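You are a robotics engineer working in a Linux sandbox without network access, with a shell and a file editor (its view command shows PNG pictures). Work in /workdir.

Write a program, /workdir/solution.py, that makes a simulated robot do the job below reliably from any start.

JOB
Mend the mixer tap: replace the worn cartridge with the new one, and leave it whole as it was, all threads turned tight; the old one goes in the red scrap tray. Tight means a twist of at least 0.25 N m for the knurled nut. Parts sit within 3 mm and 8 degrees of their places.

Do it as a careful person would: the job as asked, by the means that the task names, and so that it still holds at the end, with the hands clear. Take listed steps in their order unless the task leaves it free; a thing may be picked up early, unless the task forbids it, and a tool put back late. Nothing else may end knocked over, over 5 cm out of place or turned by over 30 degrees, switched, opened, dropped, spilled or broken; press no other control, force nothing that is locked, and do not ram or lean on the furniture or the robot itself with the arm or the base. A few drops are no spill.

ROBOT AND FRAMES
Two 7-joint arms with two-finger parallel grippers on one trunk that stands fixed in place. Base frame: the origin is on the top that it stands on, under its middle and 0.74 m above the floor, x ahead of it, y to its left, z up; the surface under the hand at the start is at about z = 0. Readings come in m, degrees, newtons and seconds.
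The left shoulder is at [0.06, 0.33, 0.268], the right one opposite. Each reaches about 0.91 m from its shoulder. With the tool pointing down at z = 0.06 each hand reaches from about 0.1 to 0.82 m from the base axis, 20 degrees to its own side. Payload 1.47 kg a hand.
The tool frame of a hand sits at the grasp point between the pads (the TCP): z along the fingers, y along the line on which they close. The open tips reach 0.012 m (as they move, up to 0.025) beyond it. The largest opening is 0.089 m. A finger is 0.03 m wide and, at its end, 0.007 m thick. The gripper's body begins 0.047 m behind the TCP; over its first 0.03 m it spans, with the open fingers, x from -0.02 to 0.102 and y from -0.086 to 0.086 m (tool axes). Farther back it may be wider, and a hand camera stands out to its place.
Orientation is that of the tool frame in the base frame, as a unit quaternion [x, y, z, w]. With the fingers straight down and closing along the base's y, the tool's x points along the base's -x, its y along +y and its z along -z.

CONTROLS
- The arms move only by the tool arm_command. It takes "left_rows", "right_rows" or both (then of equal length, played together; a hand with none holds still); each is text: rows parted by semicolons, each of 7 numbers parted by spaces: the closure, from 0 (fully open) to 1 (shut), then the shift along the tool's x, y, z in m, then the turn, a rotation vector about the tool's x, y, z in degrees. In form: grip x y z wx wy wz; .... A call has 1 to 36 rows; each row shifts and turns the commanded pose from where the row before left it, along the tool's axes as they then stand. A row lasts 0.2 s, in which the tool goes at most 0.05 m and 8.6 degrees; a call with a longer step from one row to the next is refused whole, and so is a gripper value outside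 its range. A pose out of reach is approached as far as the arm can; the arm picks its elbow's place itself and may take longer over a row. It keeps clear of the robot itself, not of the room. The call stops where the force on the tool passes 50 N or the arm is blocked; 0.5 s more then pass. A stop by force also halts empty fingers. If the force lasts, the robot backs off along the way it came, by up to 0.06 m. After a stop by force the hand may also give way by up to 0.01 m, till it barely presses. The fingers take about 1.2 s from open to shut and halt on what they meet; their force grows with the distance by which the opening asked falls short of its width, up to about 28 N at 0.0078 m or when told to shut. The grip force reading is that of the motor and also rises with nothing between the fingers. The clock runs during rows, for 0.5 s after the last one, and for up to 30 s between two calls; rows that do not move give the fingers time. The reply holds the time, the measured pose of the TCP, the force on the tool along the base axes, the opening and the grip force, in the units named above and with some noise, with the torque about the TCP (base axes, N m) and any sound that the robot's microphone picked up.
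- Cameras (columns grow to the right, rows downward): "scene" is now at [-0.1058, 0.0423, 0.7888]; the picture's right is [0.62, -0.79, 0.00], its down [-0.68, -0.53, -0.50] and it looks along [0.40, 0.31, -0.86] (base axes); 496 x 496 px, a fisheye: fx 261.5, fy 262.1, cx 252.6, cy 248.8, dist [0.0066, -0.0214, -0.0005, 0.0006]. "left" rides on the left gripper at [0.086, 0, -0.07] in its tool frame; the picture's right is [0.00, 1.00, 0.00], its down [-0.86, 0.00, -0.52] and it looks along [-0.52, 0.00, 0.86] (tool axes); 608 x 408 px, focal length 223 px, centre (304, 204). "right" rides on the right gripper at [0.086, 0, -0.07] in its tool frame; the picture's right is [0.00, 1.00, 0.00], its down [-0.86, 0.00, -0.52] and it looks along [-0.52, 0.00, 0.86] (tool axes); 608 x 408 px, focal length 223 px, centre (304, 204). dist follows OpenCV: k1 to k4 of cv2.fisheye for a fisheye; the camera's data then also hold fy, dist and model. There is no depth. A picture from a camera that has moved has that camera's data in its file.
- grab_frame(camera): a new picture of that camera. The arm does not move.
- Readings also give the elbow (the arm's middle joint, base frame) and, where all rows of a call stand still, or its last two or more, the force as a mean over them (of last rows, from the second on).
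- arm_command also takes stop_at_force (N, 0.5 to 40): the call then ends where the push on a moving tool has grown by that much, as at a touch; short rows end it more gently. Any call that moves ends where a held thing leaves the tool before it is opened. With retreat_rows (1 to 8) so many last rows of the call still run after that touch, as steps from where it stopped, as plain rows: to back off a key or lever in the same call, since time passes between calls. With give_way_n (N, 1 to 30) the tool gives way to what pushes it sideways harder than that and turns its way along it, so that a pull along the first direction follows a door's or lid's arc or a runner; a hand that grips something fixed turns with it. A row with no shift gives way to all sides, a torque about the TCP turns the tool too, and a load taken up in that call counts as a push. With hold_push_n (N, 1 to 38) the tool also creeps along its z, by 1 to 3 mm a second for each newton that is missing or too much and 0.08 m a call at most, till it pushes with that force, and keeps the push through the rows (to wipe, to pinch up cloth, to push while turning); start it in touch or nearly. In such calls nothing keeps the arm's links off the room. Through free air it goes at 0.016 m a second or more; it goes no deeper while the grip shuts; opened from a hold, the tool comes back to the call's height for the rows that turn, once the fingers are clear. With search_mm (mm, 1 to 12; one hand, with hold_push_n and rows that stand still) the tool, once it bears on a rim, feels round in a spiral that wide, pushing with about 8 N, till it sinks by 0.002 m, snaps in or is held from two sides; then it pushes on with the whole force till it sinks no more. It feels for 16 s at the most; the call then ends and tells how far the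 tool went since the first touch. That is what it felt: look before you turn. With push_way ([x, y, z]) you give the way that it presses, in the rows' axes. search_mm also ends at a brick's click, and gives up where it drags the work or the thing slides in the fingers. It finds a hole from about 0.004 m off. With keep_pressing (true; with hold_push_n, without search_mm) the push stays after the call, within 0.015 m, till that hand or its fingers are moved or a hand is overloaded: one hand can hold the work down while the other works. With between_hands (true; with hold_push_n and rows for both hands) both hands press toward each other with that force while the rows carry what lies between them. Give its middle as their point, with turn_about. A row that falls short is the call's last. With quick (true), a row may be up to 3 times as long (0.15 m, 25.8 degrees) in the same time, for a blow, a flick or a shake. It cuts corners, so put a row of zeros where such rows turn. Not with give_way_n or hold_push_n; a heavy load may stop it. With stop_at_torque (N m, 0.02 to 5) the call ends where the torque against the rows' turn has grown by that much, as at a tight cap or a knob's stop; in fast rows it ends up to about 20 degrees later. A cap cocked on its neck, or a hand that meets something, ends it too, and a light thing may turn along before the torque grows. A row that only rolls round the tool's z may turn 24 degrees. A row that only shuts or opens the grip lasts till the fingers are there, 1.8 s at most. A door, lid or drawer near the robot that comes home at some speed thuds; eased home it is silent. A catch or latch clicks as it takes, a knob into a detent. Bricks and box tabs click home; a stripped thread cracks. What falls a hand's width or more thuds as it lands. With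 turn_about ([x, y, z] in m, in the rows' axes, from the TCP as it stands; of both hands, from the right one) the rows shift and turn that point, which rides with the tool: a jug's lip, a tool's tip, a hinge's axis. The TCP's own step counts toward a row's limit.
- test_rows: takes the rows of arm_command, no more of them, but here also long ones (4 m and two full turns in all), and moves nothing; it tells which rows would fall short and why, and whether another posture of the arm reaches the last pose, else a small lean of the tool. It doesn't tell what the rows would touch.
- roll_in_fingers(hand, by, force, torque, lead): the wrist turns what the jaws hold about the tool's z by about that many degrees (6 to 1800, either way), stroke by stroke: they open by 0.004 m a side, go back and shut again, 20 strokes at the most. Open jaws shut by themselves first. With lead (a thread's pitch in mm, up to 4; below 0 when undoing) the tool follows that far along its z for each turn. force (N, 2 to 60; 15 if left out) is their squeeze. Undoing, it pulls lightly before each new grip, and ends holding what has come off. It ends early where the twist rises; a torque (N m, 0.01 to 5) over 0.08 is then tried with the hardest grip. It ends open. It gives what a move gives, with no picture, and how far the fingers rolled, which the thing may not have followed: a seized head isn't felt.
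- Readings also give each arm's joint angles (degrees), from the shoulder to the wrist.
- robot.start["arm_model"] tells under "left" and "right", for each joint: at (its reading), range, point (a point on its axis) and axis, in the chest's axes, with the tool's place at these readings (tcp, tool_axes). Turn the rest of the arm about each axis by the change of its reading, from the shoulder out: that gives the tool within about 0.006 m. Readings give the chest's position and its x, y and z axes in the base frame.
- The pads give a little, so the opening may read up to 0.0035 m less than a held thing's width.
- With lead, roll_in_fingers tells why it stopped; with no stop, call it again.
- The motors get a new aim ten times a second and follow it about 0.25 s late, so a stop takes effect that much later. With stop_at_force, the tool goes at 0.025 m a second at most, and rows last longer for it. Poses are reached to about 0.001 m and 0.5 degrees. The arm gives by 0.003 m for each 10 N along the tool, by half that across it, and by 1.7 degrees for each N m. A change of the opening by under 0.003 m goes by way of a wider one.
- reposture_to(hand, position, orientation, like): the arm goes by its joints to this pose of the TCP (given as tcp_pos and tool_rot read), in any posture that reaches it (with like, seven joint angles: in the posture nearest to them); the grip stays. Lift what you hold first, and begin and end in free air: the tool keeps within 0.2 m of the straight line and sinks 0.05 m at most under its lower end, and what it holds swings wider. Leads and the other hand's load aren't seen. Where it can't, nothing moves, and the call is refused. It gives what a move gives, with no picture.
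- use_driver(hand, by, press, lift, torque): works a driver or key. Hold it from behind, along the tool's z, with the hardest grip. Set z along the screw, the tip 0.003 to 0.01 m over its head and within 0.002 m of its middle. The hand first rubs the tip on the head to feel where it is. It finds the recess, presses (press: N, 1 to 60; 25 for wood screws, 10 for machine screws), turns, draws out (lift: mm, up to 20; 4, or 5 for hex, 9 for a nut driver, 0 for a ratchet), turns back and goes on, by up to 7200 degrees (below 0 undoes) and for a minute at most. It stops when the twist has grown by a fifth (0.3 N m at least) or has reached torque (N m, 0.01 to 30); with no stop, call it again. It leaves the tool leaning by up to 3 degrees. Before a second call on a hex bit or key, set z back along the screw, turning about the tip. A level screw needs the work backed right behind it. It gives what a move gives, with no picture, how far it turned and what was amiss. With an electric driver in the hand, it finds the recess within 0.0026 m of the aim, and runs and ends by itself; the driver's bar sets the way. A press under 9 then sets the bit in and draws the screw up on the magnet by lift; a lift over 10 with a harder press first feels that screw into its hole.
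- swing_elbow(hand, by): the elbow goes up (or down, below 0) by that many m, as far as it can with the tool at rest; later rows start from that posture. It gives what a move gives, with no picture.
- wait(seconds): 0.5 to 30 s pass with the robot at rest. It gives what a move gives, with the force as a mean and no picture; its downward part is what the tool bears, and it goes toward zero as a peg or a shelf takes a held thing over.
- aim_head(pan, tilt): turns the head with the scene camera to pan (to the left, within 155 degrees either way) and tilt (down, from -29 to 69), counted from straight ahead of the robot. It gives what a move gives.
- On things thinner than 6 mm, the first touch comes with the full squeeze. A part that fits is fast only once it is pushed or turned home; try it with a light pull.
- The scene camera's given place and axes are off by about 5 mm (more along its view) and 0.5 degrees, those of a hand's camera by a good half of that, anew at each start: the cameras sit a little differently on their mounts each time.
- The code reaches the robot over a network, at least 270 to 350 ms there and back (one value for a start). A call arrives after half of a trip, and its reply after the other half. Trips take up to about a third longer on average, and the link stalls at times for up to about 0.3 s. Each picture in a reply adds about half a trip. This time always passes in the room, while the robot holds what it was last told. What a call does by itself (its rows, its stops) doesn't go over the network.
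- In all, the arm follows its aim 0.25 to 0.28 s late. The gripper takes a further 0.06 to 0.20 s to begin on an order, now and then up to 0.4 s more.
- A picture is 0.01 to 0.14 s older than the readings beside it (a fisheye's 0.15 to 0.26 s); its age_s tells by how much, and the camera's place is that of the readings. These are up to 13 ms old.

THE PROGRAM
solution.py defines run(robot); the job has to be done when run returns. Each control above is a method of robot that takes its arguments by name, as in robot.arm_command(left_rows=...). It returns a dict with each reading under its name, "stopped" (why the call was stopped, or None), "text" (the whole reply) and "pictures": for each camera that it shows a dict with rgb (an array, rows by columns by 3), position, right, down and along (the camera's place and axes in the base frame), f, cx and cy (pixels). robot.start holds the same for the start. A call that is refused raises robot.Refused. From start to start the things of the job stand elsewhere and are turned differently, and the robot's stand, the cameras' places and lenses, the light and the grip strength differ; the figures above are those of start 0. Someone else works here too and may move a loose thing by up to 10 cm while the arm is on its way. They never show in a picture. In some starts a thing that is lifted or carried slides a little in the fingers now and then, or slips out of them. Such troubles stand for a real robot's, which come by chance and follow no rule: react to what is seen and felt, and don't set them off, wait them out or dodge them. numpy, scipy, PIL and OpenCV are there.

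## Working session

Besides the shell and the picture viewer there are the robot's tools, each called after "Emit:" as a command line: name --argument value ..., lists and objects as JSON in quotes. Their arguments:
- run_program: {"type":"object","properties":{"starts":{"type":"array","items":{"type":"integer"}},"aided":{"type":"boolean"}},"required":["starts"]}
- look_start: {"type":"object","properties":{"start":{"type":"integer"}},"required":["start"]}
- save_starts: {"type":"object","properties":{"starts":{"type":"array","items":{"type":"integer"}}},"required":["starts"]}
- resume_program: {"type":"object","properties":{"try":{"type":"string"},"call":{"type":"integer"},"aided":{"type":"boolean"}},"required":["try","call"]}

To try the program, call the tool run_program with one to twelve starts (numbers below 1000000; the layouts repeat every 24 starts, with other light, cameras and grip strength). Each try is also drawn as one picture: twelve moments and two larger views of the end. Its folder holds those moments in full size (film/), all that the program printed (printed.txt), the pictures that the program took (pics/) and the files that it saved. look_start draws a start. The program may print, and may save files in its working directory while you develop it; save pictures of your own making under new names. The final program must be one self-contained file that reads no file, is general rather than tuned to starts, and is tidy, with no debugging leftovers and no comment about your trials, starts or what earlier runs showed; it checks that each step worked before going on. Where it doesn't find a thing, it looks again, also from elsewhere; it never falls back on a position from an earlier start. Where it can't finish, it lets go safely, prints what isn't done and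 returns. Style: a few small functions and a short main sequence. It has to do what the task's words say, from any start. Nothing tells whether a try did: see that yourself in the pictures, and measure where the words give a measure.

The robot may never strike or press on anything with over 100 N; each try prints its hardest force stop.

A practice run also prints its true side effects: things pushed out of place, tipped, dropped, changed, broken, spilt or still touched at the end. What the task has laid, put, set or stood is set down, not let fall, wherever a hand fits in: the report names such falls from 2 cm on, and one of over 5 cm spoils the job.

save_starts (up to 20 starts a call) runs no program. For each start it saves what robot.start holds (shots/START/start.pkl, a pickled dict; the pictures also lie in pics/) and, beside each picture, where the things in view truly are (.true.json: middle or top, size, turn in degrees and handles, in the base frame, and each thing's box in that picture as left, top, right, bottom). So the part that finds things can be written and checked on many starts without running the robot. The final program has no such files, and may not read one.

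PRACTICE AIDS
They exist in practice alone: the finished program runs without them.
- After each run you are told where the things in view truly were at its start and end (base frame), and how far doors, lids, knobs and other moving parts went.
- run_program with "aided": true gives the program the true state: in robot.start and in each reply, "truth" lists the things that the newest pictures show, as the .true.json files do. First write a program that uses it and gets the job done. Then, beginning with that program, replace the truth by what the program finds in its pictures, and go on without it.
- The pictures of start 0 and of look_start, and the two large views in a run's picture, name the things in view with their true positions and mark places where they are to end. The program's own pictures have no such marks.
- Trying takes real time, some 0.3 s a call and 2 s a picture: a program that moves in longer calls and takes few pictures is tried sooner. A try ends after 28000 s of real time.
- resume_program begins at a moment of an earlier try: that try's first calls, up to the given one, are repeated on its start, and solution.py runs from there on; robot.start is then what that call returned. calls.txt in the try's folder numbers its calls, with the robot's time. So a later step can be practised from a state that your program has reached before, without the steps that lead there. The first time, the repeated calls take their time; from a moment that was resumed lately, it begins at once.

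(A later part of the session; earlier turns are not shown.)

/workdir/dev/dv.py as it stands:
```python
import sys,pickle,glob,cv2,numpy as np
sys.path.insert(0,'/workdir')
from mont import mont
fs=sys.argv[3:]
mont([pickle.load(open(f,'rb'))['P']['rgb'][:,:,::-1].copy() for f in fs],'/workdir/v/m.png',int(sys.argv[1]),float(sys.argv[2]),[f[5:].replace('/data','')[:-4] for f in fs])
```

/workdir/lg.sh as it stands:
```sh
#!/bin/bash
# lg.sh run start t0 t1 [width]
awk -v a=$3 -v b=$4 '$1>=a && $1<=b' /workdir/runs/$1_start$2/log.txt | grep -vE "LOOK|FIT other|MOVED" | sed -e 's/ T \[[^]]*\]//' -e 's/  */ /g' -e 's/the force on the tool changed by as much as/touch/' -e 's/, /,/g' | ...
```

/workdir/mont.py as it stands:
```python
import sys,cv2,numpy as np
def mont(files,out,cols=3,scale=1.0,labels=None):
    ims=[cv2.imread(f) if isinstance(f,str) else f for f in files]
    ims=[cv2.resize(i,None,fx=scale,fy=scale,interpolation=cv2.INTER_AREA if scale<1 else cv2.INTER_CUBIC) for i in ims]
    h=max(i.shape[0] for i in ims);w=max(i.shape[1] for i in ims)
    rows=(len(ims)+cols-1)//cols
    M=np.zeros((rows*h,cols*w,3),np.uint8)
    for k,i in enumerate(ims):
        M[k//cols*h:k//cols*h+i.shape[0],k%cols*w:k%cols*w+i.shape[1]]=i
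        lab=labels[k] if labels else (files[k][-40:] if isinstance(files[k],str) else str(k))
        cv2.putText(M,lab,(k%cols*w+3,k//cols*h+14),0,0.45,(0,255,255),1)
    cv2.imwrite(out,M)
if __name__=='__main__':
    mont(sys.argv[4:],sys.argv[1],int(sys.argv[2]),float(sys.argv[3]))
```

```bash
cd /workdir; python3 dev/dv.py 2 1 runs/044_start255/data/038_peek.pkl runs/044_start255/data/039_approach.pkl runs/044_start255/data/041_peek.pkl runs/044_start255/data/042_*.pkl; ./lg.sh 044 255 899 1000 170 | sed -e 's/ J \[[^]]*\]//' | head -40;  ./lg.sh 044 259 640 690 200 | sed -e 's/ J \[[^]]*\]//'
```

```text
 899.0 reposture_to l [0.4241,-0.0935,0.2299] h -49.2 lean 0.1 F [-0.1,0.4,0.6] w 0.0883 
 899.0 SEARCH handle score 0.21 at [0.3956 0.0784 0. ] (no truth)
 899.0 PICK handle left
 911.9 fingers l [0.4241,-0.0935,0.2299] h -49.2 lean 0.1 F [-0.14,0.09,0.01] w 0.0703 
 916.3 reposture_to l [0.3666,0.0897,0.23] h 158.3 lean 0.1 F [-0.3,-0.4,0.2] w 0.0703 
 918.4 move l [0.366,0.0906,0.2301] h 158.0 lean 30.1 F [-0.1,-0.4,0.9] w 0.0703 
 925.9 move l [0.3653,0.0922,0.0785] h 157.9 lean 30.0 F [-0.4,0.3,-0.2] w 0.0703 
 925.9 FIT score 0.11 at [0.4139 0.0685 0. ] (no truth)
 925.9 FIT score 0.18 at [0.3961 0.0773 0. ] (no truth)
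 925.9 FIT score 0.19 at [0.3953 0.0774 0. ] (no truth)
 925.9 FIT score 0.14 at [0.4083 0.0699 0. ] (no truth)
 930.4 move l [0.3667,0.0885,0.0802] h 158.9 lean 30.0 F [-0.3,0.9,0.8] w 0.0703 
 932.0 move l [0.3662,0.088,0.0802] h 158.9 lean 30.0 F [-0.5,0.5,0.4] w 0.0703 
 936.5 feel l [0.3856,0.0801,0.0406] h 158.9 lean 30.0 F [-0.1,0.6,0.9] w 0.0703 
 938.0 move l [0.3869,0.0806,0.0395] h 158.9 lean 29.8 F [0.1,-0.3,0.4] w 0.0703 
 939.5 move l [0.3869,0.0809,0.0418] h 158.4 lean 30.0 F [-0.4,0.6,-0.5] w 0.0703 
 941.6 fingers l [0.387,0.0808,0.0417] h 158.4 lean 30.0 F [0.05,-0.04,0.2] w 0.0249 
 944.7 move l [0.3406,0.0985,0.0712] h 158.5 lean 30.0 F [0.3,-1.1,-1.5] w 0.0249 
 947.3 move l [0.3394,0.0985,0.1996] h 158.7 lean 30.1 F [-0.3,0.5,-0.9] w 0.0249 
 949.4 move l [0.3399,0.0985,0.2299] h 158.4 lean 0.2 F [-0.1,-0.5,-0.6] w 0.0249 
 951.1 reposture_to l [0.2724,0.0537,0.2298] h 174.0 lean 0.4 F [0.3,-0.1,-1.3] w 0.0249 
 954.0 move l [0.2727,0.0524,0.2299] h 174.0 lean 55.0 F [-0.2,-0.2,-1.2] w 0.0249 
 961.5 move l [0.2724,0.0535,0.0771] h 174.4 lean 54.8 F [0.2,-0.5,-0.8] w 0.0249 
 966.0 feel l [0.2724,0.0537,0.0353] h 174.5 lean 54.9 F [0.5,-0.6,1.1] w 0.0249 stopped in row 16 (left hand): touch 
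 967.5 fingers l [0.2725,0.0539,0.0356] h 174.5 lean 55.0 F [-0.07,0.78,1.43] w 0.041 
 969.3 release l [0.2681,0.0209,0.0584] h 174.4 lean 54.9 F [-0.6,-0.1,0.2] w 0.041 
 971.7 move l [0.2698,0.0219,0.1998] h 174.4 lean 54.9 F [-0.5,-0.1,0.0] w 0.041 
 974.4 move l [0.2698,0.0214,0.2315] h 174.3 lean 0.2 F [0.0,-0.6,0.2] w 0.041 
 976.4 fingers l [0.2699,0.0214,0.2312] h 174.3 lean 0.2 F [0.26,0.06,-0.51] w 0.0888 
 980.1 reposture_to l [0.2736,0.0683,0.2304] h -50.7 lean 0.1 F [0.0,0.3,-0.7] w 0.0888 
 980.1 SEARCH handle score 0.36 at [0.2708 0.0586 0. ] (no truth)
 980.1 PICK handle left
 983.9 fingers l [0.2737,0.0683,0.2303] h -50.8 lean 0.1 F [-0.1,0.08,-0.44] w 0.0711 
 986.9 reposture_to l [0.271,0.0583,0.23] h 214.1 lean 0.0 F [0.3,-0.2,-0.2] w 0.0711 
 994.7 move l [0.2708,0.0595,0.0707] h 214.2 lean 0.0 F [0.3,-0.6,0.6] w 0.0711 
 994.7 FIT score 0.36 at [0.2712 0.0601 0. ] (no truth)
 994.7 FIT score 0.18 at [0.2673 0.0562 0. ] (no truth)
 994.7 FIT score 0.12 at [0.2721 0.0527 0. ] (no truth)
 994.7 FIT score 0.25 at [0.2685 0.0578 0. ] (no truth)
 999.1 move l [0.2712,0.0604,0.0713] h 213.2 lean 0.0 F [0.2,0.0,0.2] w 0.0711 
 640.6 reposture_to l [0.4176,0.1932,0.2297] h 9.4 lean 0.3 F [-0.4,-0.5,0.1] w 0.0887 
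 648.4 move l [0.419,0.1936,0.0705] h 8.8 lean 0.1 F [0.9,-0.6,-0.3] w 0.0887 
 648.4 FIT score 0.38 at [0.418 0.1928 0. ] (no truth)
 648.4 FIT score 0.18 at [0.4314 0.1954 0. ] (no truth)
 648.4 FIT score 0.16 at [0.4233 0.1923 0. ] (no truth)
 651.3 move l [0.4168,0.1919,0.0705] h 9.3 lean 0.2 F [1.1,-0.4,0.7] w 0.0887 
 652.8 move l [0.418,0.1932,0.0706] h 9.3 lean 0.5 F [0.2,-0.2,-0.1] w 0.0887 
 657.3 feel l [0.4184,0.1933,0.0262] h 9.3 lean 0.5 F [0.0,-0.4,-0.2] w 0.0887 
 658.7 move l [0.4188,0.1931,0.0253] h 9.3 lean 0.4 F [1.0,0.5,0.5] w 0.0887 
 660.2 move l [0.4169,0.1927,0.0253] h 9.3 lean 0.3 F [-0.5,-0.6,-0.8] w 0.0887 
 662.6 fingers l [0.417,0.1927,0.0254] h 9.3 lean 0.3 F [0.05,-0.1,0.07] w 0.0539 
 664.7 move l [0.4172,0.1936,0.0557] h 9.3 lean 0.3 F [0.4,-0.2,-0.4] w 0.0539 
 667.0 move l [0.4175,0.1935,0.2305] h 9.3 lean 0.3 F [-0.3,0.8,-0.5] w 0.0539 
 669.1 reposture_to l [0.5794,0.0636,0.2292] h 0.0 lean 0.1 F [-0.7,-0.4,-0.3] w 0.0539 
 672.2 move l [0.5795,0.0634,0.1875] h 0.0 lean 0.1 F [0.2,-0.3,-0.5] w 0.0539 
 673.8 move l [0.5795,0.0635,0.1866] h 0.0 lean 0.1 F [0.1,-0.4,0.3] w 0.0539 
 678.1 feel l [0.5792,0.0641,0.1448] h 0.0 lean 0.1 F [-0.3,0.3,-0.6] w 0.0539 stopped in row 17 (left hand): touch 
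 681.0 nudge l [0.5802,0.0647,0.1383] h -0.3 lean 0.8 F [-0.38,1.15,5.06] w 0.0539 the left tool went since the first touch: [0.0003,0.0005,-0.0062] stopped in row 3 (left hand
 682.4 feel l [0.5802,0.0647,0.1383] h -0.3 lean 0.7 F [0.4,0.1,0.3] w 0.0539 stopped in row 2 (left hand): touch w
 688.6 nudge l [0.5801,0.0649,0.1379] h -0.1 lean 0.9 F [-1.08,0.52,7.05] w 0.0539 the left tool went since the first touch: [-0.0002,0.0003,-0.0004] stopped in row 3 (left han
 690.0 feel l [0.5801,0.0649,0.1379] h -0.1 lean 0.9 F [-0.3,-0.3,1.3] w 0.0539 stopped in row 2 (left hand): touch w
```

View /workdir/v/m.png

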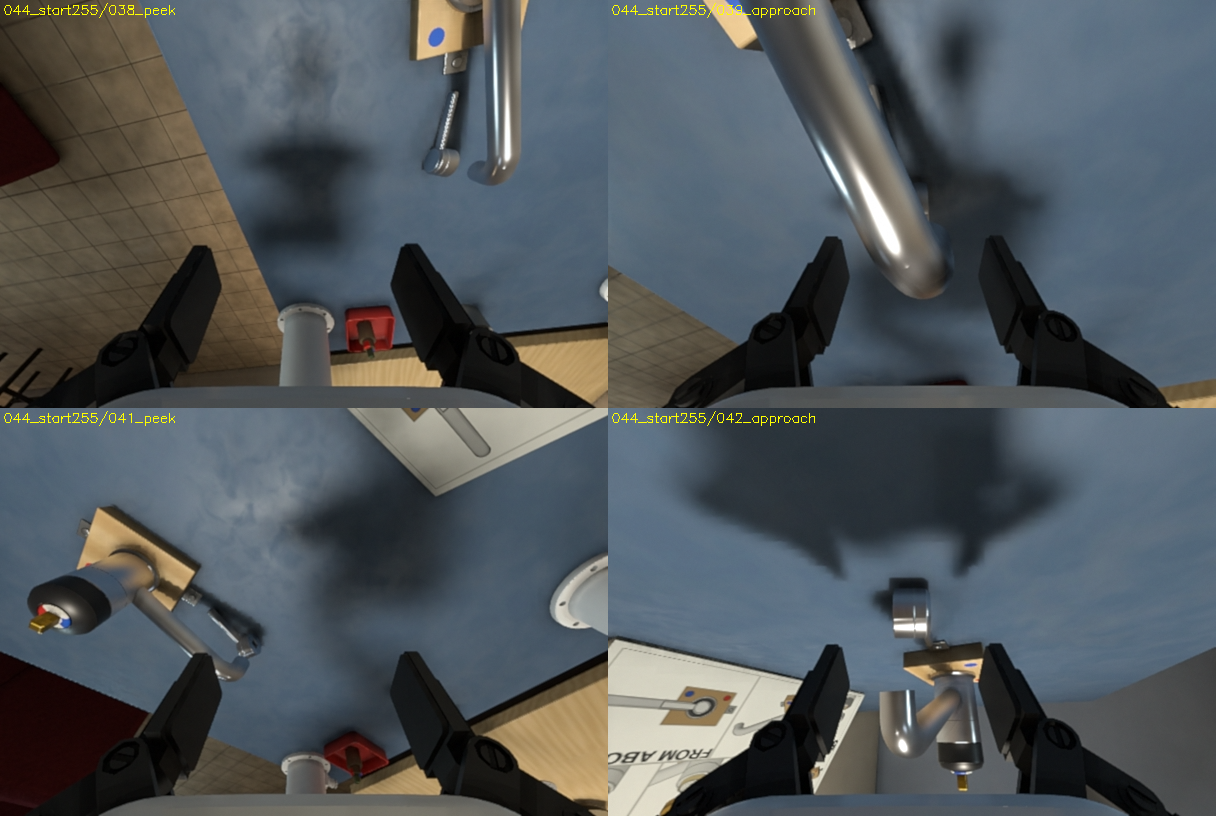

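```bash
cd /workdir && wc -l src/*.py && cat src/a_head.py && cat src/b_arm.py
```

```text
   92 src/a_head.py
  194 src/b_arm.py
  191 src/c_see.py
   85 src/c_shapes.py
  262 src/d_cell.py
  315 src/e_job.py
 1139 total
"""Replace the cartridge of a mixer tap and put the tap together again.

The things are found by drawing their shapes into the pictures and matching edges and colours. The arm nearest to the
tap (the fitter) takes it apart and fits it; the other one helps where the fitter cannot reach. Lengths are in metres
and angles in degrees; p is a position, and r holds the axes of a hand as columns, both in the base frame.
"""
from contextlib import suppress
from dataclasses import dataclass, replace
from itertools import product

import cv2
import numpy as np
from scipy.optimize import least_squares
from scipy.spatial.transform import Rotation

UP = np.array([0.0, 0.0, 1.0])
HOVER, HIGH = 0.23, 0.35    # tool heights that clear the tap, and the leaflet too
OPENING = 0.089             # of the fingers
PADS, TIPS = 0.018, 0.024   # how far beyond the TCP the fingers pinch, and where they end
PRONE, RAISED = -30, 60     # the hand's pitch for taking a fallen part, and for standing it up
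BANKED = 55                 # its tilt to the side for standing up a part that it holds by top and foot
PITCH = 0.0015              # of the nut's thread
STROKE = 240                # degrees that the wrist turns the nut with one grip
TIGHT = 0.25                # N m
ASKEW = 0.018               # by how much the width of a held part can differ from its own
STANDOFF = 0.045            # from where the hand feels its way to a part or the table
LOOKS = 50                  # pictures after which the search for a thing is given up
CELL = 0.006                # the step of the table's map
LEVELS = np.arange(0, 0.2, 0.015)
GRID = np.stack(np.meshgrid(np.arange(-0.5, 1.1, CELL), np.arange(-1, 1, CELL), 0.0, indexing="ij"), -1)[:, :, 0]


class Failed(Exception):
    """A step did not work."""


def unit(angle):
    """The level direction with that bearing."""
    return np.array([np.cos(np.radians(angle)), np.sin(np.radians(angle)), 0.0])


def bearing(v):
    return np.degrees(np.arctan2(v[1], v[0]))


def wrap(angle):
    return (angle + 180) % 360 - 180


def spin(axis, angle):
    """The matrix of a turn about the axis."""
    return Rotation.from_rotvec(np.multiply(axis, angle), degrees=True).as_matrix()


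def at(p, z):
    """The point over p at that height."""
    return np.array([p[0], p[1], z])


def apart(p, q):
    """Horizontal distance."""
    return np.linalg.norm((np.asarray(p) - q)[..., :2], axis=-1)


def cells(points):
    """The rows and columns of the map under the points."""
    return np.int32(np.clip(np.round((points - GRID[0, 0])[..., :2] / CELL), 0, np.subtract(GRID.shape[:2], 1)))


def lookup(values, points):
    """What a map holds under the points."""
    return values[tuple(np.moveaxis(cells(points), -1, 0))]


def distances(free):
    """For each cell, the distance to the nearest one that is not free."""
    return cv2.distanceTransform(np.uint8(free), cv2.DIST_L2, 5) * CELL


def highest(values):
    """The point of the map with the highest value."""
    return GRID.reshape(-1, 3)[values.argmax()]


def peaks(values, spacing, count):
    """The points of the map with the highest values above zero, spaced apart."""
    found, values = [], values.copy()
    while len(found) < count and values.max() > 0:
        found.append(highest(values))
        values[apart(GRID, found[-1]) < spacing] = 0
    return found



# ---------------------------------------------------------------- moving

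@dataclass
class Hold:
    """How a part sits in the fingers."""
    part: Part
    yaw: float      # its turn from the hand's heading
    tilt: tuple     # the hand's pitch and bank for setting it down
    drop: float     # from the pads down to its foot
    ready: bool     # whether it stands upright along the tool's axis


class Slipped(Exception):
    """The held part has left the fingers at about p."""

    def __init__(self, part, p, yaw=0.0):
        super().__init__(f"the {part.name} slipped from the fingers")
        self.part, self.place = part, Place(at(p, 0), yaw, part.shapes[0])


class Arm:
    """One arm. The hand's heading is the bearing of its camera side, and a pitch raises that side."""

    def __init__(self, robot, side):
        model = robot.start["arm_model"][side]
        self.robot, self.side, self.reply = robot, side, robot.start
        self.shoulder = np.add(model["point"][0], robot.start["chest position"])
        self.mirror = np.sign(model["axis"][0][2])
        self.grip, self.hold, self.parked = 0.0, None, False
        self.home = at(self.shoulder + 0.4 * unit(self.outward(self.pos)), HIGH)

    def read(self, name):
        return self.reply[f"{self.side}_{name}"]

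    @property
    def pos(self):
        return np.array(self.read("tcp_pos"))

    @property
    def rot(self):
        return Rotation.from_quat(self.read("tool_rot")).as_matrix()

    @property
    def heading(self):
        return bearing(self.rot[:, 1]) + 90

    def outward(self, p):
        """The bearing of p from the shoulder."""
        return bearing(p - self.shoulder)

    def turn(self, p, heading):
        """The wrist's roll from the middle of its range."""
        return wrap(heading - self.outward(p))

    def wrist(self, p, fingers):
        """The wrist's reach and height from the shoulder, with the TCP at p and the fingers pointing that way."""
        out = unit(self.outward(p))
        across = out - fingers * (out @ fingers)
        wrist = p - self.shoulder - 0.247 * fingers - 0.076 * across / np.linalg.norm(across)
        return wrist @ out, wrist[2]

    def overreach(self, p, fingers):
        """How far that pose would take the wrist out of its range."""
        reach, height = self.wrist(p, fingers)
        span = np.hypot(reach, height)
        return max(0, 0.085 - reach, 0.145 - span, span - 0.63, 0.13 - self.shoulder[2] - height)

    def lean(self, p):
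        """The least lean of the fingers away from the shoulder with which the hand gets to p."""
        side = unit(self.outward(p) - 90)
        return next((a for a in sorted(range(-40, 50), key=abs) if not self.overreach(p, spin(side, a) @ -UP)), 60)

    def aim(self, p, heading, pitch=0, bank=0):
        """The hand's axes at p: so tilted, or else as nearly straight down as the arm allows."""
        if pitch or bank:
            tilt = pitch * unit(heading - 90) + bank * unit(heading)
        else:
            tilt = self.lean(p) * unit(self.outward(p) - 90)
        return spin(tilt, 1) @ spin(UP, heading) @ np.diag([1.0, -1.0, -1.0])

    def rows(self, p, r, step, turn=8.0):
        """Rows straight to the pose, the last steps ever shorter."""
        shift, twist = self.rot.T @ (p - self.pos), Rotation.from_matrix(self.rot.T @ r).as_rotvec(degrees=True)
        n = int(max(np.linalg.norm(shift) / step, np.linalg.norm(twist) / turn)) + 1
        marks = np.append(np.arange(n), [n - 0.4, n - 0.1, n]) / n
        return [[*(shift @ spin(twist, a) * (b - a)), *(twist * (b - a))] for a, b in zip(marks, marks[1:])]

    def text(self, rows):
        return {f"{self.side}_rows": "; ".join(" ".join(f"{v:.5f}" for v in (self.grip, *row)) for row in rows)}

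    def call(self, control, **arguments):
        """Use a control and check that the held part is still there; tell why the call stopped, if it did."""
        start = self.pos
        try:
            self.reply = getattr(self.robot, control)(**arguments)
        except self.robot.Refused as refusal:
            raise Failed(f"the {self.side} arm refuses: {refusal}") from None
        if self.hold and self.read("width") < self.hold.part.width - ASKEW:
            hold, self.hold = self.hold, None
            raise Slipped(hold.part, (start + self.pos) / 2, self.heading + hold.yaw)
        return self.reply["stopped"]

    def play(self, rows, **options):
        """Play rows; tell why they stopped, if they did."""
        for k in range(0, len(rows), 36):
            if self.call("arm_command", **self.text(rows[k:k + 36]), **options):
                break
        return self.reply["stopped"]

    def nudge(self, forward=0.0, roll=0.0, **options):
        """Make one small step along and about the tool's axis, and come to rest."""
        return self.play([[0, 0, forward, 0, 0, roll]] + [[0] * 6] * 2, **options)

    def fingers(self, gap):
        self.grip = float(np.clip(1 - gap / OPENING, 0, 1))
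        self.play([[0] * 6])

    def roll(self, angle, step=24.0, lead=0.0, **options):
        """Turn about the tool's axis, clockwise from above, advancing by lead a turn."""
        n = int(abs(angle) / (step + 1e-6)) + 1
        return self.play([[0, 0, lead * angle / 360 / n, 0, 0, angle / n]] * n, **options)

    def check_reach(self, p, r):
        if f"{self.side} hand would fall short" in self.robot.test_rows(**self.text(self.rows(p, r, 4, 180))):
            raise Failed(f"the {self.side} hand would fall short")

    def move(self, p, r, step=0.035, slack=0.015):
        """Go straight to a pose; among the things, unless going up, slowly and ready to stop."""
        if p[2] < min(HOVER - 0.03, self.pos[2] + 0.02):
            stopped = self.play(self.rows(p, r, step, 3), stop_at_force=12)
        else:
            stopped = self.play(self.rows(p, r, step))
        if stopped or np.linalg.norm(self.pos - p) > slack:
            raise Failed(f"the {self.side} hand did not get through: {stopped or 'out of reach'}")

    def settle(self, p, r):
        """Go to a pose close by, exactly."""
        for _ in range(2):
            if np.linalg.norm(self.pos - p) > 0.0008 or np.linalg.norm(self.rot - r) > 0.02:
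                self.move(p, r, 0.02)

    def feel(self, p, force):
        """Go slowly toward p; tell whether the hand touched something on the way."""
        return bool(self.play(self.rows(p, self.rot, 0.003), stop_at_force=force))

    def rise(self, z):
        """Go straight up; a tilted hand straightens only above the things."""
        if self.pos[2] < HOVER - 0.05 and self.rot[2, 2] > -0.95:
            self.move(at(self.pos, HOVER - 0.03), self.rot, slack=np.inf)
        if self.pos[2] < z - 0.01:
            self.move(at(self.pos, z), self.aim(at(self.pos, z), self.heading), slack=0.05)

    def repose(self, p, r, joints):
        """Go to a pose by the joints, in the posture nearest to these; where the robot finds no way, ask it again."""
        pose = {"position": p.tolist(), "orientation": Rotation.from_matrix(r).as_quat().tolist()}
        for _ in range(3):
            with suppress(Failed):
                stopped = self.call("reposture_to", hand=self.side, like=[float(j) for j in joints], **pose)
                break
        else:
            stopped = "no way found"
        if stopped:
            raise Failed(f"the {self.side} arm did not get through: {stopped}")

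    def swing(self, p, heading):
        """Go by the joints to p, with the elbow up in the arm's own plane; split a wide swing in two."""
        if abs(self.outward(p) - self.outward(self.pos)) > 160:
            halfway = at(self.arc(p)[15], max(p[2], self.pos[2]))
            self.swing(halfway, self.outward(halfway))
        upper, fore, r = 0.2977, 0.3512, self.aim(p, heading)
        reach, height = self.wrist(p, r[:, 2])
        d = np.clip(np.hypot(reach, height), 0.1, 0.64)
        lift = np.degrees(np.arctan2(reach, height) - np.arccos((upper**2 + d**2 - fore**2) / (2 * upper * d))) - 10
        bend = 203 - np.degrees(np.arccos((upper**2 + fore**2 - d**2) / (2 * upper * fore)))
        self.repose(p, r, [self.mirror * self.outward(p), lift, 0, bend, 0,
                           180 - lift - bend - self.lean(p), -self.mirror * self.turn(p, heading)])

    def park(self, parked=True):
        """Stand upright, out of the way of the other arm and the head camera, or come down, where the arm began."""
        if parked != self.parked:
            out = self.outward(self.home)
            self.rise(HIGH)
            self.swing(self.home, out)
            if parked:
                p = self.shoulder + 0.12 * unit(out) + 0.86 * UP
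                self.repose(p, self.aim(p, out, 175), [self.mirror * out, -9, 0, 49, 0, -35, 0])
            self.parked = parked

    def arc(self, p):
        """The points that the hand passes as it swings to p."""
        ends = [(self.outward(q), apart(q, self.shoulder)) for q in (self.pos, p)]
        return np.array([self.shoulder + reach * unit(angle) for angle, reach in np.linspace(*ends, 30)])
```

```bash
cd /workdir && cat src/d_cell.py
```

```text
# ---------------------------------------------------------------- finding things, and room among them

# Points of a hand in its tool frame: all over it, and round what one open finger hides from the camera.
HAND = np.array([*product((-0.015, 0.015), (-0.042, 0.042), (TIPS, 0.008, -0.008)),
                 *product((-0.015, 0.015), (-0.07, -0.045, 0.045, 0.07), [-0.028]),
                 *product(np.linspace(-0.02, 0.1, 7), np.linspace(-0.08, 0.08, 9), [-0.047]), (0.115, 0, -0.07),
                 *product((-0.05, 0, 0.05), (-0.05, 0, 0.05), (-0.1, -0.15, -0.2, -0.25))])
FINGER = np.array([*product((-0.016, 0.016), (0.044, 0.052), [0.014]),
                   *product((-0.02, 0.02), (0.035, 0.086), [-0.047])])


def on_tap(place):
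    return place.p[2] > 0.05


def strain(turn):
    """The drawback of a roll of the wrist near the end of its range."""
    return 0.01 * (turn / 140)**4 + (abs(turn) > 166)


def crowding(room, points, margin):
    """How badly the points come nearer to the things than the margin."""
    levels = np.maximum(0, np.searchsorted(LEVELS, points[:, 2]) - 1)
    return np.sum(np.maximum(0, 1 - room[(levels, *cells(points).T)] / margin)**3)


class Cell:
    """The robot and what it knows: where it has seen the bare table, and where the things are."""

    def __init__(self, robot):
        self.robot, self.arms = robot, [Arm(robot, side) for side in ("left", "right")]
        self.mounts = {camera: np.zeros(6) for camera in ("left", "right", "scene")}
        self.table = apart(GRID, 0) < 0.3           # maps: the table's top,
        self.bare = np.zeros(GRID.shape[:2], bool)  # where it was seen free,
        self.inset = None                           # and the distance from its edge
        self.places, self.hints, self.fitter = {}, {}, None
        self.tried, self.spots = [], []             # the poses and viewpoints used since the last success

    @property
    def tap(self):
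        return self.places[TAP]

    def look(self, camera):
        """Take a picture, and note where it shows the bare table."""
        picture = self.robot.grab_frame(camera=camera)["pictures"][camera]
        view = View(picture, GRID[self.table][::7], self.mounts[camera])
        self.bare |= (view.sample(view.colours["table"], GRID) > 0.7) & (apart(GRID, view.eye) < 1.5 * view.eye[2])
        return view

    def room(self, ignore=None, area=True):
        """For each level and cell, the distance to the nearest thing. What is unknown in the area counts as tall."""
        known, filled = np.zeros(GRID.shape[:2], np.uint8), np.zeros((len(LEVELS), *GRID.shape[:2]), np.uint8)
        for part, place in self.places.items():
            for corners in (place.put(corners) for _, corners in place.shape.pieces):
                outline = cv2.fillConvexPoly(0 * known, cv2.convexHull(cells(corners)[:, ::-1].copy()), 1)
                known |= outline
                if part is not ignore:
                    filled[(LEVELS > corners[:, 2].min() - 0.02) & (LEVELS < corners[:, 2].max() + 0.003)] |= outline
        unknown = np.uint8(area & ~(self.bare & self.table) & (cv2.dilate(known, np.ones((11, 11))) == 0))
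        filled |= cv2.morphologyEx(unknown, cv2.MORPH_OPEN, np.ones((4, 4)))
        return np.array([distances(level == 0) for level in filled])

    def awkward(self, points, *arms):
        """How far the points lie outside the region where these arms work at ease, a helper's elbow over the table."""
        cost = 0
        for arm in self.arms:
            reach = apart(points, arm.shoulder)
            cost += np.maximum(0, (0.22 if set(arms) == {arm} else 0.28) - reach)
            if arm in arms:
                cost += np.maximum(0, reach - 0.6) + np.maximum(0, arm.shoulder[0] - 0.1 - points[..., 0])
            if arm in arms and arm is not self.fitter:
                elbow = arm.shoulder - (points - arm.shoulder) * np.maximum(0, 0.42 / (reach[..., None] + 1e-6) - 1)
                cost += 5 * np.maximum(0, min(0.14, lookup(self.inset, arm.shoulder)) - lookup(self.inset, elbow))
        return cost

    def nearest(self, p):
        return min(self.arms, key=lambda arm: apart(p, arm.shoulder))

    def arm_for(self, p, wanted=None):
        """The arm that works best at p; the wanted one, if it works well enough."""
        return min(self.arms, key=lambda a: apart(p, a.shoulder) + 10 * self.awkward(p, a) - 0.5 * (a is wanted))

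    def heights(self, arm, p):
        """How high a swing to p begins and ends: high past anything tall, and with a part no higher than needed."""
        room = np.array([lookup(level, arm.arc(p)) for level in self.room(area=self.table)])
        tall = room[-1]
        if tall.min() <= min(0.12, tall[0] - 0.02, tall[-1] - 0.02):
            return HIGH, HIGH
        if not (arm.hold and arm.hold.ready):
            return HOVER, HOVER
        needed = np.max(LEVELS[:, None] * (room < 0.1), 0, initial=0.05) + 0.04 + arm.hold.part.grip
        needed[tall < 0.15] = HOVER
        clear = (ends for ends in product(np.linspace(0.11, HOVER, 13), repeat=2)
                 if (np.linspace(*ends, len(needed)) >= needed).all())
        return min(clear, key=sum, default=(HOVER, HOVER))

    def travel(self, arm, p, r):
        """Park the other arm; move this hand up, across and down to a pose."""
        for each in sorted(self.arms, key=lambda each: each is arm):
            each.park(each is not arm)
        heading = bearing(r[:, 1]) + 90
        if apart(arm.pos, p) > 0.015 or np.linalg.norm(arm.rot - r) > 0.3:
            begin, end = self.heights(arm, p)
            arm.rise(begin)
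            arm.swing(at(p, max(p[2], end)), heading)
            if np.linalg.norm(arm.rot - r) > 0.3:
                arm.move(at(p, max(p[2], HOVER)), r, slack=0.06)
        if np.linalg.norm(arm.pos - p) > 0.002 or np.linalg.norm(arm.rot - r) > 0.03:
            arm.check_reach(p, r)
            arm.move(p, r)

    def hover(self, arm, options, part):
        """Of some (drawback, p, r), choose the pose with the most room not tried lately; stop short of it."""
        room = self.room(ignore=part)

        def cost(option):
            drawback, p, r = option
            wrist = p - 0.25 * r[:, 2] - 0.06 * UP
            forearm = np.linspace(wrist, wrist - 0.12 * unit(arm.outward(wrist)), 3)
            return (drawback + strain(arm.turn(p, bearing(r[:, 1]) + 90))
                    + 0.08 * crowding(room, p + HAND @ r.T, 0.05 if arm.hold else 0.035)
                    + 0.5 * (wrist[2] < 0.17) * crowding(room, forearm, 0.2)
                    + sum(5 * arm.overreach(p - back * r[:, 2], r[:, 2]) for back in (0, STANDOFF))
                    + sum(0.4 for q, s in self.tried if apart(p, q) < 0.02 and np.linalg.norm(r - s) < 0.6))

        for _, p, r in sorted(options, key=cost)[:4]:
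            with suppress(Failed):
                self.tried.append((p, r))
                self.travel(arm, p + STANDOFF * (UP if arm.hold else -r[:, 2]), r)
                arm.check_reach(p, r)
                return p, r
        raise Failed(f"the {arm.side} hand cannot get down there")

    def map_table(self, views):
        """Take the rectangle round the largest bare patch for the table, less the robot's own feet."""
        self.bare &= np.any([view.sample(view.off_hue - 0.12, GRID) < 0 for view in views], 0)
        sure = cv2.morphologyEx(np.uint8(self.bare), cv2.MORPH_OPEN, np.ones((9, 9)))
        outlines, _ = cv2.findContours(sure, cv2.RETR_EXTERNAL, cv2.CHAIN_APPROX_NONE)
        if not outlines:
            raise Failed("the table is not to be seen")
        corners = cv2.boxPoints(cv2.minAreaRect(max(outlines, key=cv2.contourArea)))
        self.table = cv2.fillConvexPoly(0 * sure, np.int32(corners), 1) > 0
        self.inset = distances(self.table) - distances(~self.table)
        for foot in np.zeros(3), *(arm.shoulder for arm in self.arms):
            self.table &= apart(GRID, foot) > 0.06

    def survey(self):
        """Look round with the head camera, and note where the tap and the tray are, or may be hidden."""
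        for arm in self.arms:
            arm.park()
        views = []
        for pan in 0, -60, 60:
            self.robot.aim_head(pan=pan, tilt=69)
            views.append(self.look("scene"))
        self.map_table(views)
        hidden = peaks(distances(self.table & ~self.bare) - 0.03, 0.25, 6)
        hidden.sort(key=lambda p: self.awkward(p, self.arm_for(p)))
        for part in TAP, TRAY:
            found = sorted((view.search(part.shapes, self.table) for view in views), key=lambda place: -place.score)
            self.hints[part] = [place.p for place in found if place.score] + hidden
            if found[0].score > SURE:
                self.places[part] = found[0]
        if self.hints[TAP]:
            self.fitter = self.nearest(self.hints[TAP][0])

    def peek(self, arm, target):
        """Take a picture from as nearly over the target as the hand gets at ease, from a new spot if one is near."""
        cost = apart(GRID, target) + 20 * np.maximum(0, 0.145 - self.room()[-1]) + 4 * self.awkward(GRID, arm)
        used = np.any([apart(GRID, spot) < 0.06 for spot in self.spots], 0)
        spot = at(highest(-cost - 0.15 * used), HOVER)
        self.spots.append(spot)
        turns = arm.turn(spot, bearing(target - spot) + np.array([-105, 105])) * (apart(target, spot) > 0.04)
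        if not arm.hold and arm.grip:
            arm.fingers(OPENING)
        self.travel(arm, spot, arm.aim(spot, arm.outward(spot) + min(turns, key=abs)))
        view = self.look(arm.side)
        for side in -1, 1:
            view.blank(arm.pos + FINGER * (1, side, 1) @ arm.rot.T)
        return view

    def sight(self, part, arm, target):
        """The best match of a thing around the target, with the other things that are seen there painted over."""
        view = self.peek(arm, target)
        for other in [other for other in self.places if other not in (part, TRAY)]:
            place = self.places[other]
            if other is not TAP and not on_tap(place):
                place = view.fit(place.shape, place.p, 0.04)
                if place.score <= other.sure:
                    continue
            for colour, corners in place.shape.pieces:
                if colour != "wood" or part is WORN:
                    view.blank(place.put(corners))
        if part not in (TAP, TRAY):
            view.include("table", view.colours["red" if part is WORN else "wood"])
        near = (apart(GRID, arm.pos) < 0.35) | (apart(GRID, target) < 0.15)
        place = view.search(part.shapes, self.table & (self.inset > 0.02) & near, [target])
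        if place.score and place.shape.turns == 1:
            place.yaw = self.places[part].yaw   # the turn of a round part does not show: keep the one it was left with
        return place

    def find(self, part, holder=None):
        """Look for a thing where it was or seemed to be, then ever farther around. A new place has to be seen twice."""
        known = [at(self.places[part].p, 0)] if part in self.places else []
        targets = known + self.hints.get(part, [])
        seen = targets[:1]
        targets += sorted(peaks(self.room()[0] - 0.06, 0.18, 24), key=lambda p: apart(p, seen[0] if seen else 0))
        for target in targets:
            arm = holder or self.arm_for(target, self.fitter)
            with suppress(Failed):
                for _ in range(2):
                    place = self.sight(part, arm, target)
                    if place.score < part.sure:
                        break
                    self.places[part] = place
                    if any(apart(p, place.p) < 0.02 for p in seen):
                        self.spots = []
                        return place
                    target = place.p
                    seen.append(target)
        raise Failed(f"the {part.name} is nowhere to be seen")

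    def sight_dots(self, arm, rough):
        """Look at the tap's dots from several sides; give each sighting's view, point on the tap, and pixel."""
        seen = []
        for y in -0.06, -0.03, -0.1:
            for turn, z in (120, HOVER), (40, HIGH), (-40, HOVER), (-120, HIGH):
                p = rough.put(np.array([0, y, z]))
                self.travel(arm, p, arm.aim(p, arm.outward(p) + turn))
                view = self.look(arm.side)
                block = view.refine(view.match(rough, 15))
                for colour, centre in DOTS.items():
                    shape = Shape(piece(colour, (circle(0.008), BLOCK_TOP)), 1, "wood")
                    dot = view.fit(shape, block.put(centre), 0.008)
                    if dot.score > 2 * SURE:
                        seen.append((view, centre + BLOCK_TOP * UP, view.project(dot.p + BLOCK_TOP * UP)))
            if len(seen) >= 7:
                break
        return seen

    def measure_tap(self):
        """Fix the tap's place, and the mount of the fitter's camera with it."""
        rough = self.find(TAP)
        self.fitter = self.nearest(rough.p)
        seen = self.sight_dots(self.fitter, rough)

        def misfit(x):
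            tap = Place(at(x[:2], 0), x[2])
            for view, _, _ in seen:
                view.remount(x[3:])
            return np.concatenate([view.project(tap.put(point)) - pixel for view, point, pixel in seen] + [40 * x[3:]])

        guess = [*rough.p[:2], rough.yaw, *np.zeros(6)]
        result = least_squares(misfit, guess, loss="soft_l1", f_scale=0.3, x_scale="jac")
        if len(seen) < 5 or np.median(np.abs(result.fun)) > 0.5:
            raise Failed("the tap cannot be measured")
        self.mounts[self.fitter.side] = result.x[3:]
        self.places[TAP] = replace(rough, p=at(result.x[:2], 0), yaw=result.x[2])
        self.hints[NEW] = [self.tap.p]
        for part in WORN, NUT, DOME, HANDLE:
            self.places[part] = Place(at(self.tap.p, part.seat), self.tap.yaw, part.shapes[0])
```

```bash
cd /workdir && cat src/e_job.py
```

```text
# ---------------------------------------------------------------- handling

def best_grip(part, place):
    """The height of the pinch, the turns of the hand from the part, and the pitch, that suit the way the part lies."""
    if place.upright:
        return part.grip - PADS, range(0, 360, 180 if part is HANDLE else 15), 0
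    if place.axis[2] < -0.5:
        return (0.017, (90, 270), PRONE) if part is HANDLE else (0.012, range(0, 360, 15), PRONE)
    if part is HANDLE:
        return 0.025, (0, 180), 0
    return place.shape.pieces[0][1][:, 2].mean(), (0, -15, 15, 180, 165, 195), 0 if part is WORN else PRONE


def grasps(cell, arm, part, place):
    """The (drawback, position, axes) of the ways to take the part."""
    height, turns, best_pitch = best_grip(part, place)
    pinch = place.p + height * UP
    for turn, pitch in product(turns, [0] if on_tap(place) else [0, PRONE]):
        r = arm.aim(pinch + PADS * UP, place.yaw + turn, pitch)
        p = pinch - PADS * r[:, 2]
        tips = p + np.array([*product((-0.015, 0.015), (-0.035, 0.035), [TIPS])]) @ r.T
        drawback = 0.2 * ((pitch != best_pitch) + abs(r[2, 1]) + abs(place.axis @ r[:, 1]))
        if part in (NEW, DOME, HANDLE) and place.upright:
            drawback += strain(cell.fitter.turn(cell.tap.p, cell.tap.yaw + turn))
        if part is not WORN and place.axis @ r[:, 0] < -0.7:
            drawback += 0.3
        yield drawback, p + max(0, place.p[2] + 0.001 - tips[:, 2].min()) * UP, r


def approach(cell, arm, part):
    """Bring the open fingers over the part, look at it once more, and give the pose in which to take it."""
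    for doubt in 0.9, 0.7, 0.5:
        place = cell.places[part]
        p, r = cell.hover(arm, grasps(cell, arm, part, place), part)
        if on_tap(place):
            return p, r
        view = cell.look(arm.side)
        same, other = view.refine(view.match(place, 25)), best(view.fit(shape, place.p, 0.015) for shape in part.shapes)
        if max(same.score, other.score) < 0.6 * SURE:
            break
        cell.places[part] = same if same.score > doubt * other.score else other
        if cell.places[part] is same:
            turned = spin(UP, same.yaw - place.yaw)
            return same.p + turned @ (p - place.p), turned @ r
    raise Failed(f"the {part.name} is not where it was")


def hold_on(arm, part, place, exact):
    """Check the grip, and tell how the part sits in it and how the hand has to tilt to set it down."""
    x, y, z = arm.rot.T @ place.axis
    misfit = abs(arm.read("width") - part.width)
    ready = exact and place.upright and z < -0.999 and misfit < 0.003
    if not ready and (part in (NUT, DOME) if on_tap(place) else misfit > ASKEW):
        raise Failed(f"the fingers did not get the {part.name}")
    if place.upright or part is WORN or x < -0.7:
        tilt = (0 if ready else round(np.degrees(np.arcsin(arm.rot[2, 0]))), 0)
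    else:
        tilt = (0, -BANKED * np.sign(y)) if abs(y) > 0.7 else (RAISED, 0)
    return Hold(part, place.yaw - arm.heading, tilt, part.grip - PADS if place.upright else 0.022, ready)


def pick(cell, arm, part):
    """Take the part from where it was last found, and lift it clear."""
    arm.fingers(part.width + 0.035)
    p, r = approach(cell, arm, part)
    place = cell.places[part]
    arm.settle(p - STANDOFF * r[:, 2], r)
    short = arm.feel(p, 5) * np.linalg.norm(arm.pos - p)
    if short > 0.025:
        raise Failed(f"the fingers met something beside the {part.name}")
    arm.settle(p if short < 0.003 else arm.pos + 0.002 * UP, r)
    arm.fingers(0)
    arm.hold = hold_on(arm, part, place, short < 0.003)
    del cell.tried[:-1]
    if part is NUT and on_tap(place):
        unscrew(cell, arm)
    del cell.places[part]
    lift = max(0.03, on_tap(place) * (part.entry + 0.008 - place.p[2]))
    arm.move(arm.pos + lift * UP - 0.1 * at(r[:, 2], 0), arm.rot, 0.01, slack=0.05)
    if arm.hold.ready and arm.read("width") < part.width - 0.005:
        arm.feel(p, 3)
        release(cell, arm, place.p)
        raise Failed(f"the {part.name} slid in the fingers and was put back")


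def release(cell, arm, p):
    """Let go of the part, which stands at p, and draw back."""
    hold, arm.hold = arm.hold, None
    if hold:
        cell.places[hold.part] = Place(p, arm.heading + hold.yaw, hold.part.shapes[0])
    arm.fingers(arm.read("width") + 0.016)
    if arm.rot[2, 2] > -0.99:
        arm.play([[0, 0, -0.01, 0, 0, 0]] * 4)
    arm.rise(HOVER)


def set_down(cell, arm, spots):
    """Stand the held part on the handiest of the spots."""
    hold, options = arm.hold, []
    for (rank, spot), turn in product(enumerate(spots), range(-135, 136, 15)):
        pinch = spot + hold.drop * UP
        r = arm.aim(pinch + PADS * UP, arm.outward(spot) + turn, *hold.tilt)
        options.append((0.02 * rank + 0.2 * abs(r[2, 1]), pinch - PADS * r[:, 2], r))
    p, r = cell.hover(arm, options, hold.part)
    if not arm.feel(p - 0.04 * UP, 3) or arm.pos[2] > p[2] + min(0.04, 0.015 + 0.005 * len(cell.tried)):
        raise Failed(f"the {hold.part.name} does not come to stand")
    del cell.tried[:-1]
    release(cell, arm, at(p + PADS * r[:, 2], 0))


def lay_aside(cell, arm, next_arm):
    """Stand the held part on free table near the tap, off the edge and in reach of the arm that will take it."""
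    room, size = cell.room(), max(apart(corners, 0).max() for _, corners in arm.hold.part.shapes[0].pieces)
    merit = (2 + 6 * np.minimum(room[0], size + 0.045) + 1.5 * np.minimum(room[0], 0.13) + 4 * np.minimum(room[4], 0.12)
             + 1.5 * np.minimum(room[-1], 0.22) + 2 * np.minimum(cell.inset, 0.25)
             - apart(GRID, cell.tap.p) - 8 * cell.awkward(GRID, arm, next_arm))
    set_down(cell, arm, peaks(merit, 0.08, 8))


def make_room(cell, place):
    """Lay a part that crowds this place elsewhere."""
    for other in HANDLE, DOME, NUT, NEW:
        if not on_tap(cell.places[other]) and 0 < apart(cell.places[other].p, place.p) < 0.08:
            with suppress(Failed):
                arm = cell.arm_for(cell.find(other).p, cell.fitter)
                pick(cell, arm, other)
                lay_aside(cell, arm, cell.fitter)
            free_hands(cell)


def take(cell, part, wanted):
    """Get the part upright into the wanted hand, by way of the table where that hand cannot take it so."""
    for _ in range(6):
        place = cell.places[part] if on_tap(cell.places[part]) else cell.find(part)
        if len(cell.tried) > 1 and not on_tap(place):
            make_room(cell, place)
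        arm = cell.arm_for(place.p, wanted)
        pick(cell, arm, part)
        if arm is wanted and (arm.hold.ready or part is WORN):
            return
        lay_aside(cell, arm, wanted)
    raise Failed(f"the {part.name} cannot be taken upright")


def regrip(cell, arm, turn):
    """Take the nut afresh, with the wrist at that turn and the fingertips clear of the tap's shoulder."""
    p, hold = at(cell.tap.p, NUT.seat + NUT.grip + 0.003), arm.hold
    arm.hold, cell.places[NUT] = None, Place(at(p, NUT.seat), shape=NUT.shapes[0])
    arm.fingers(NUT.width + 0.012)
    arm.roll(arm.turn(p, arm.heading) - turn)
    arm.settle(p, arm.aim(p, arm.outward(p) + turn))
    arm.fingers(0)
    if abs(arm.read("width") - NUT.width) > 0.004:
        raise Slipped(NUT, p)
    arm.hold = hold


def unscrew(cell, arm):
    """Turn the nut till it follows a light pull."""
    for _ in range(12):
        z = arm.pos[2]
        arm.nudge(forward=-0.003)
        if arm.pos[2] > z + 0.002:
            return
        regrip(cell, arm, -STROKE / 2)
        arm.roll(-STROKE, 20, 2 * PITCH)
    raise Failed("the nut does not come off")


def screw_on(cell, arm):
    """Run the nut down till it bears, then tighten it in small steps."""
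    for _ in range(12):
        regrip(cell, arm, STROKE / 2)
        if arm.roll(STROKE, 8, 2 * PITCH, stop_at_torque=0.12):
            twists = [0]
            while len(twists) < 12 and twists[-1] < 1.6 * TIGHT:
                arm.nudge(roll=1.2)
                twists.append(arm.read("ft_torque")[2])
            if max(twists) > 1.25 * TIGHT:
                return
    raise Failed("the nut does not get tight")


def insert(cell, arm):
    """Lower the held part onto the tap as it was turned, feeling round, and turning it to and fro if it is keyed."""
    part, keyed = arm.hold.part, arm.hold.part in (NEW, HANDLE)
    goal = at(cell.tap.p, part.seat + part.grip + (3 * PITCH if part is NUT else 0))
    r = arm.aim(goal, arm.outward(goal) if part is NUT else cell.tap.yaw - arm.hold.yaw)
    above = at(goal, part.entry + part.grip + 0.012)
    cell.travel(arm, above, r)
    arm.settle(above, r)

    def sunk():
        arm.feel(at(arm.pos, goal[2] - 0.003), 5)
        return arm.pos[2] < goal[2] + 0.0015

    for sway in 0, 0, 8, 20, 35:
        if sunk():
            return
        arm.nudge(hold_push_n=8, search_mm=4)
        for angle in (sway, -2 * sway, sway) if keyed and sway else ():
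            if sunk():
                return
            arm.roll(angle, 2, hold_push_n=5, stop_at_torque=0.15)
    if not engaged(cell, arm):
        raise Failed(f"the {part.name} does not go on")


def engaged(cell, arm):
    """Whether the held part is so far down on the tap that it will stay there."""
    part = arm.hold.part
    return apart(arm.pos, cell.tap.p) < 0.01 and arm.pos[2] - part.grip < part.seat + 0.011


def press_home(cell, part):
    """Press on the part with the fingertips; note and give how far over its seat it sits, if it is on the tap."""
    arm, place = cell.fitter, cell.places[part]
    home = at(cell.tap.p, part.seat + part.top + TIPS)
    r = arm.aim(home, min(place.yaw - 90, place.yaw + 90, key=lambda heading: abs(arm.turn(home, heading))))
    above = home + (part.entry - part.seat + 0.008) * UP
    arm.fingers(part.gap)
    cell.travel(arm, above, r)
    arm.settle(above, r)
    arm.feel(home - 0.007 * UP, 10)
    proud = arm.pos[2] - home[2]
    arm.rise(HOVER)
    cocked = min(0.01, proud / 2) if part in (NUT, DOME) else 0
    cell.places[part] = replace(place, p=at(home, part.seat + proud - cocked) if proud > -0.003 else at(place.p, 0))
    return proud


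# ---------------------------------------------------------------- the job

def inspect(cell, part):
    """Find the tap, and make sure that the spare part is there before anything is taken off."""
    cell.survey()
    cell.measure_tap()
    cell.find(part)


def remove(cell, part):
    """Take the part off the tap, lay it aside and see that it is there."""
    if on_tap(cell.places[part]):
        take(cell, part, cell.fitter)
        lay_aside(cell, cell.fitter, cell.fitter)
    cell.find(part)


def scrap(cell, part):
    """Set the part down in the tray and see that it is there."""
    arm = cell.arm_for(cell.find(TRAY).p, cell.fitter)
    take(cell, part, arm)
    set_down(cell, arm, [cell.find(TRAY, arm).p + 0.004 * UP])
    tray = cell.find(TRAY)
    if (np.abs((cell.find(part).p - tray.p) @ spin(UP, tray.yaw))[:2] > (0.055, 0.04)).any():
        raise Failed(f"the {part.name} is not in the tray")


def fit(cell, part):
    """Put the part on the tap and feel that it sits on its seat."""
    arm = cell.fitter
    take(cell, part, arm)
    insert(cell, arm)
    if part is NUT:
        screw_on(cell, arm)
    release(cell, arm, at(cell.tap.p, part.seat))
    if abs(press_home(cell, part)) > 0.002:
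        raise Failed(f"the {part.name} does not sit on its seat")


def leave(cell, _):
    """Take both arms well clear."""
    for arm in cell.arms:
        arm.park()


def free_hands(cell):
    """Leave what a hand holds on the tap or the table, and draw the hands back."""
    for arm in cell.arms:
        if arm.hold and not engaged(cell, arm):
            arm.move(at(arm.pos, max(HOVER, arm.pos[2])), arm.rot, 0.015, slack=np.inf)
            lay_aside(cell, arm, arm)
        elif arm.pos[2] < HOVER - 0.005:
            release(cell, arm, at(arm.pos, arm.pos[2] - arm.hold.part.grip) if arm.hold else None)


def attempt(cell, step, part):
    """Do a step, beginning again from where things then are if it goes wrong; tell whether it got done."""
    for again in range(12):
        try:
            free_hands(cell)
            if again and part in cell.places and not cell.places[part].score:
                press_home(cell, part)
            step(cell, part)
            return True
        except (Failed, Slipped) as failure:
            print(f"{step.__name__} {part.name}: {failure}")
            if isinstance(failure, Slipped):
                cell.places[failure.part] = failure.place
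        if len(cell.spots) > LOOKS:
            break
    return False


def run(robot):
    cell = Cell(robot)
    steps = [(inspect, NEW), (remove, HANDLE), (remove, DOME), (remove, NUT), (scrap, WORN),
             (fit, NEW), (fit, NUT), (fit, DOME), (fit, HANDLE)]
    while steps and attempt(cell, *steps[0]):
        steps.pop(0)
    attempt(cell, leave, TAP)
    undone = ", ".join(f"{step.__name__} {part.name}" for step, part in steps)
    print(f"Not done: {undone}." if steps else "The tap is mended.")
```

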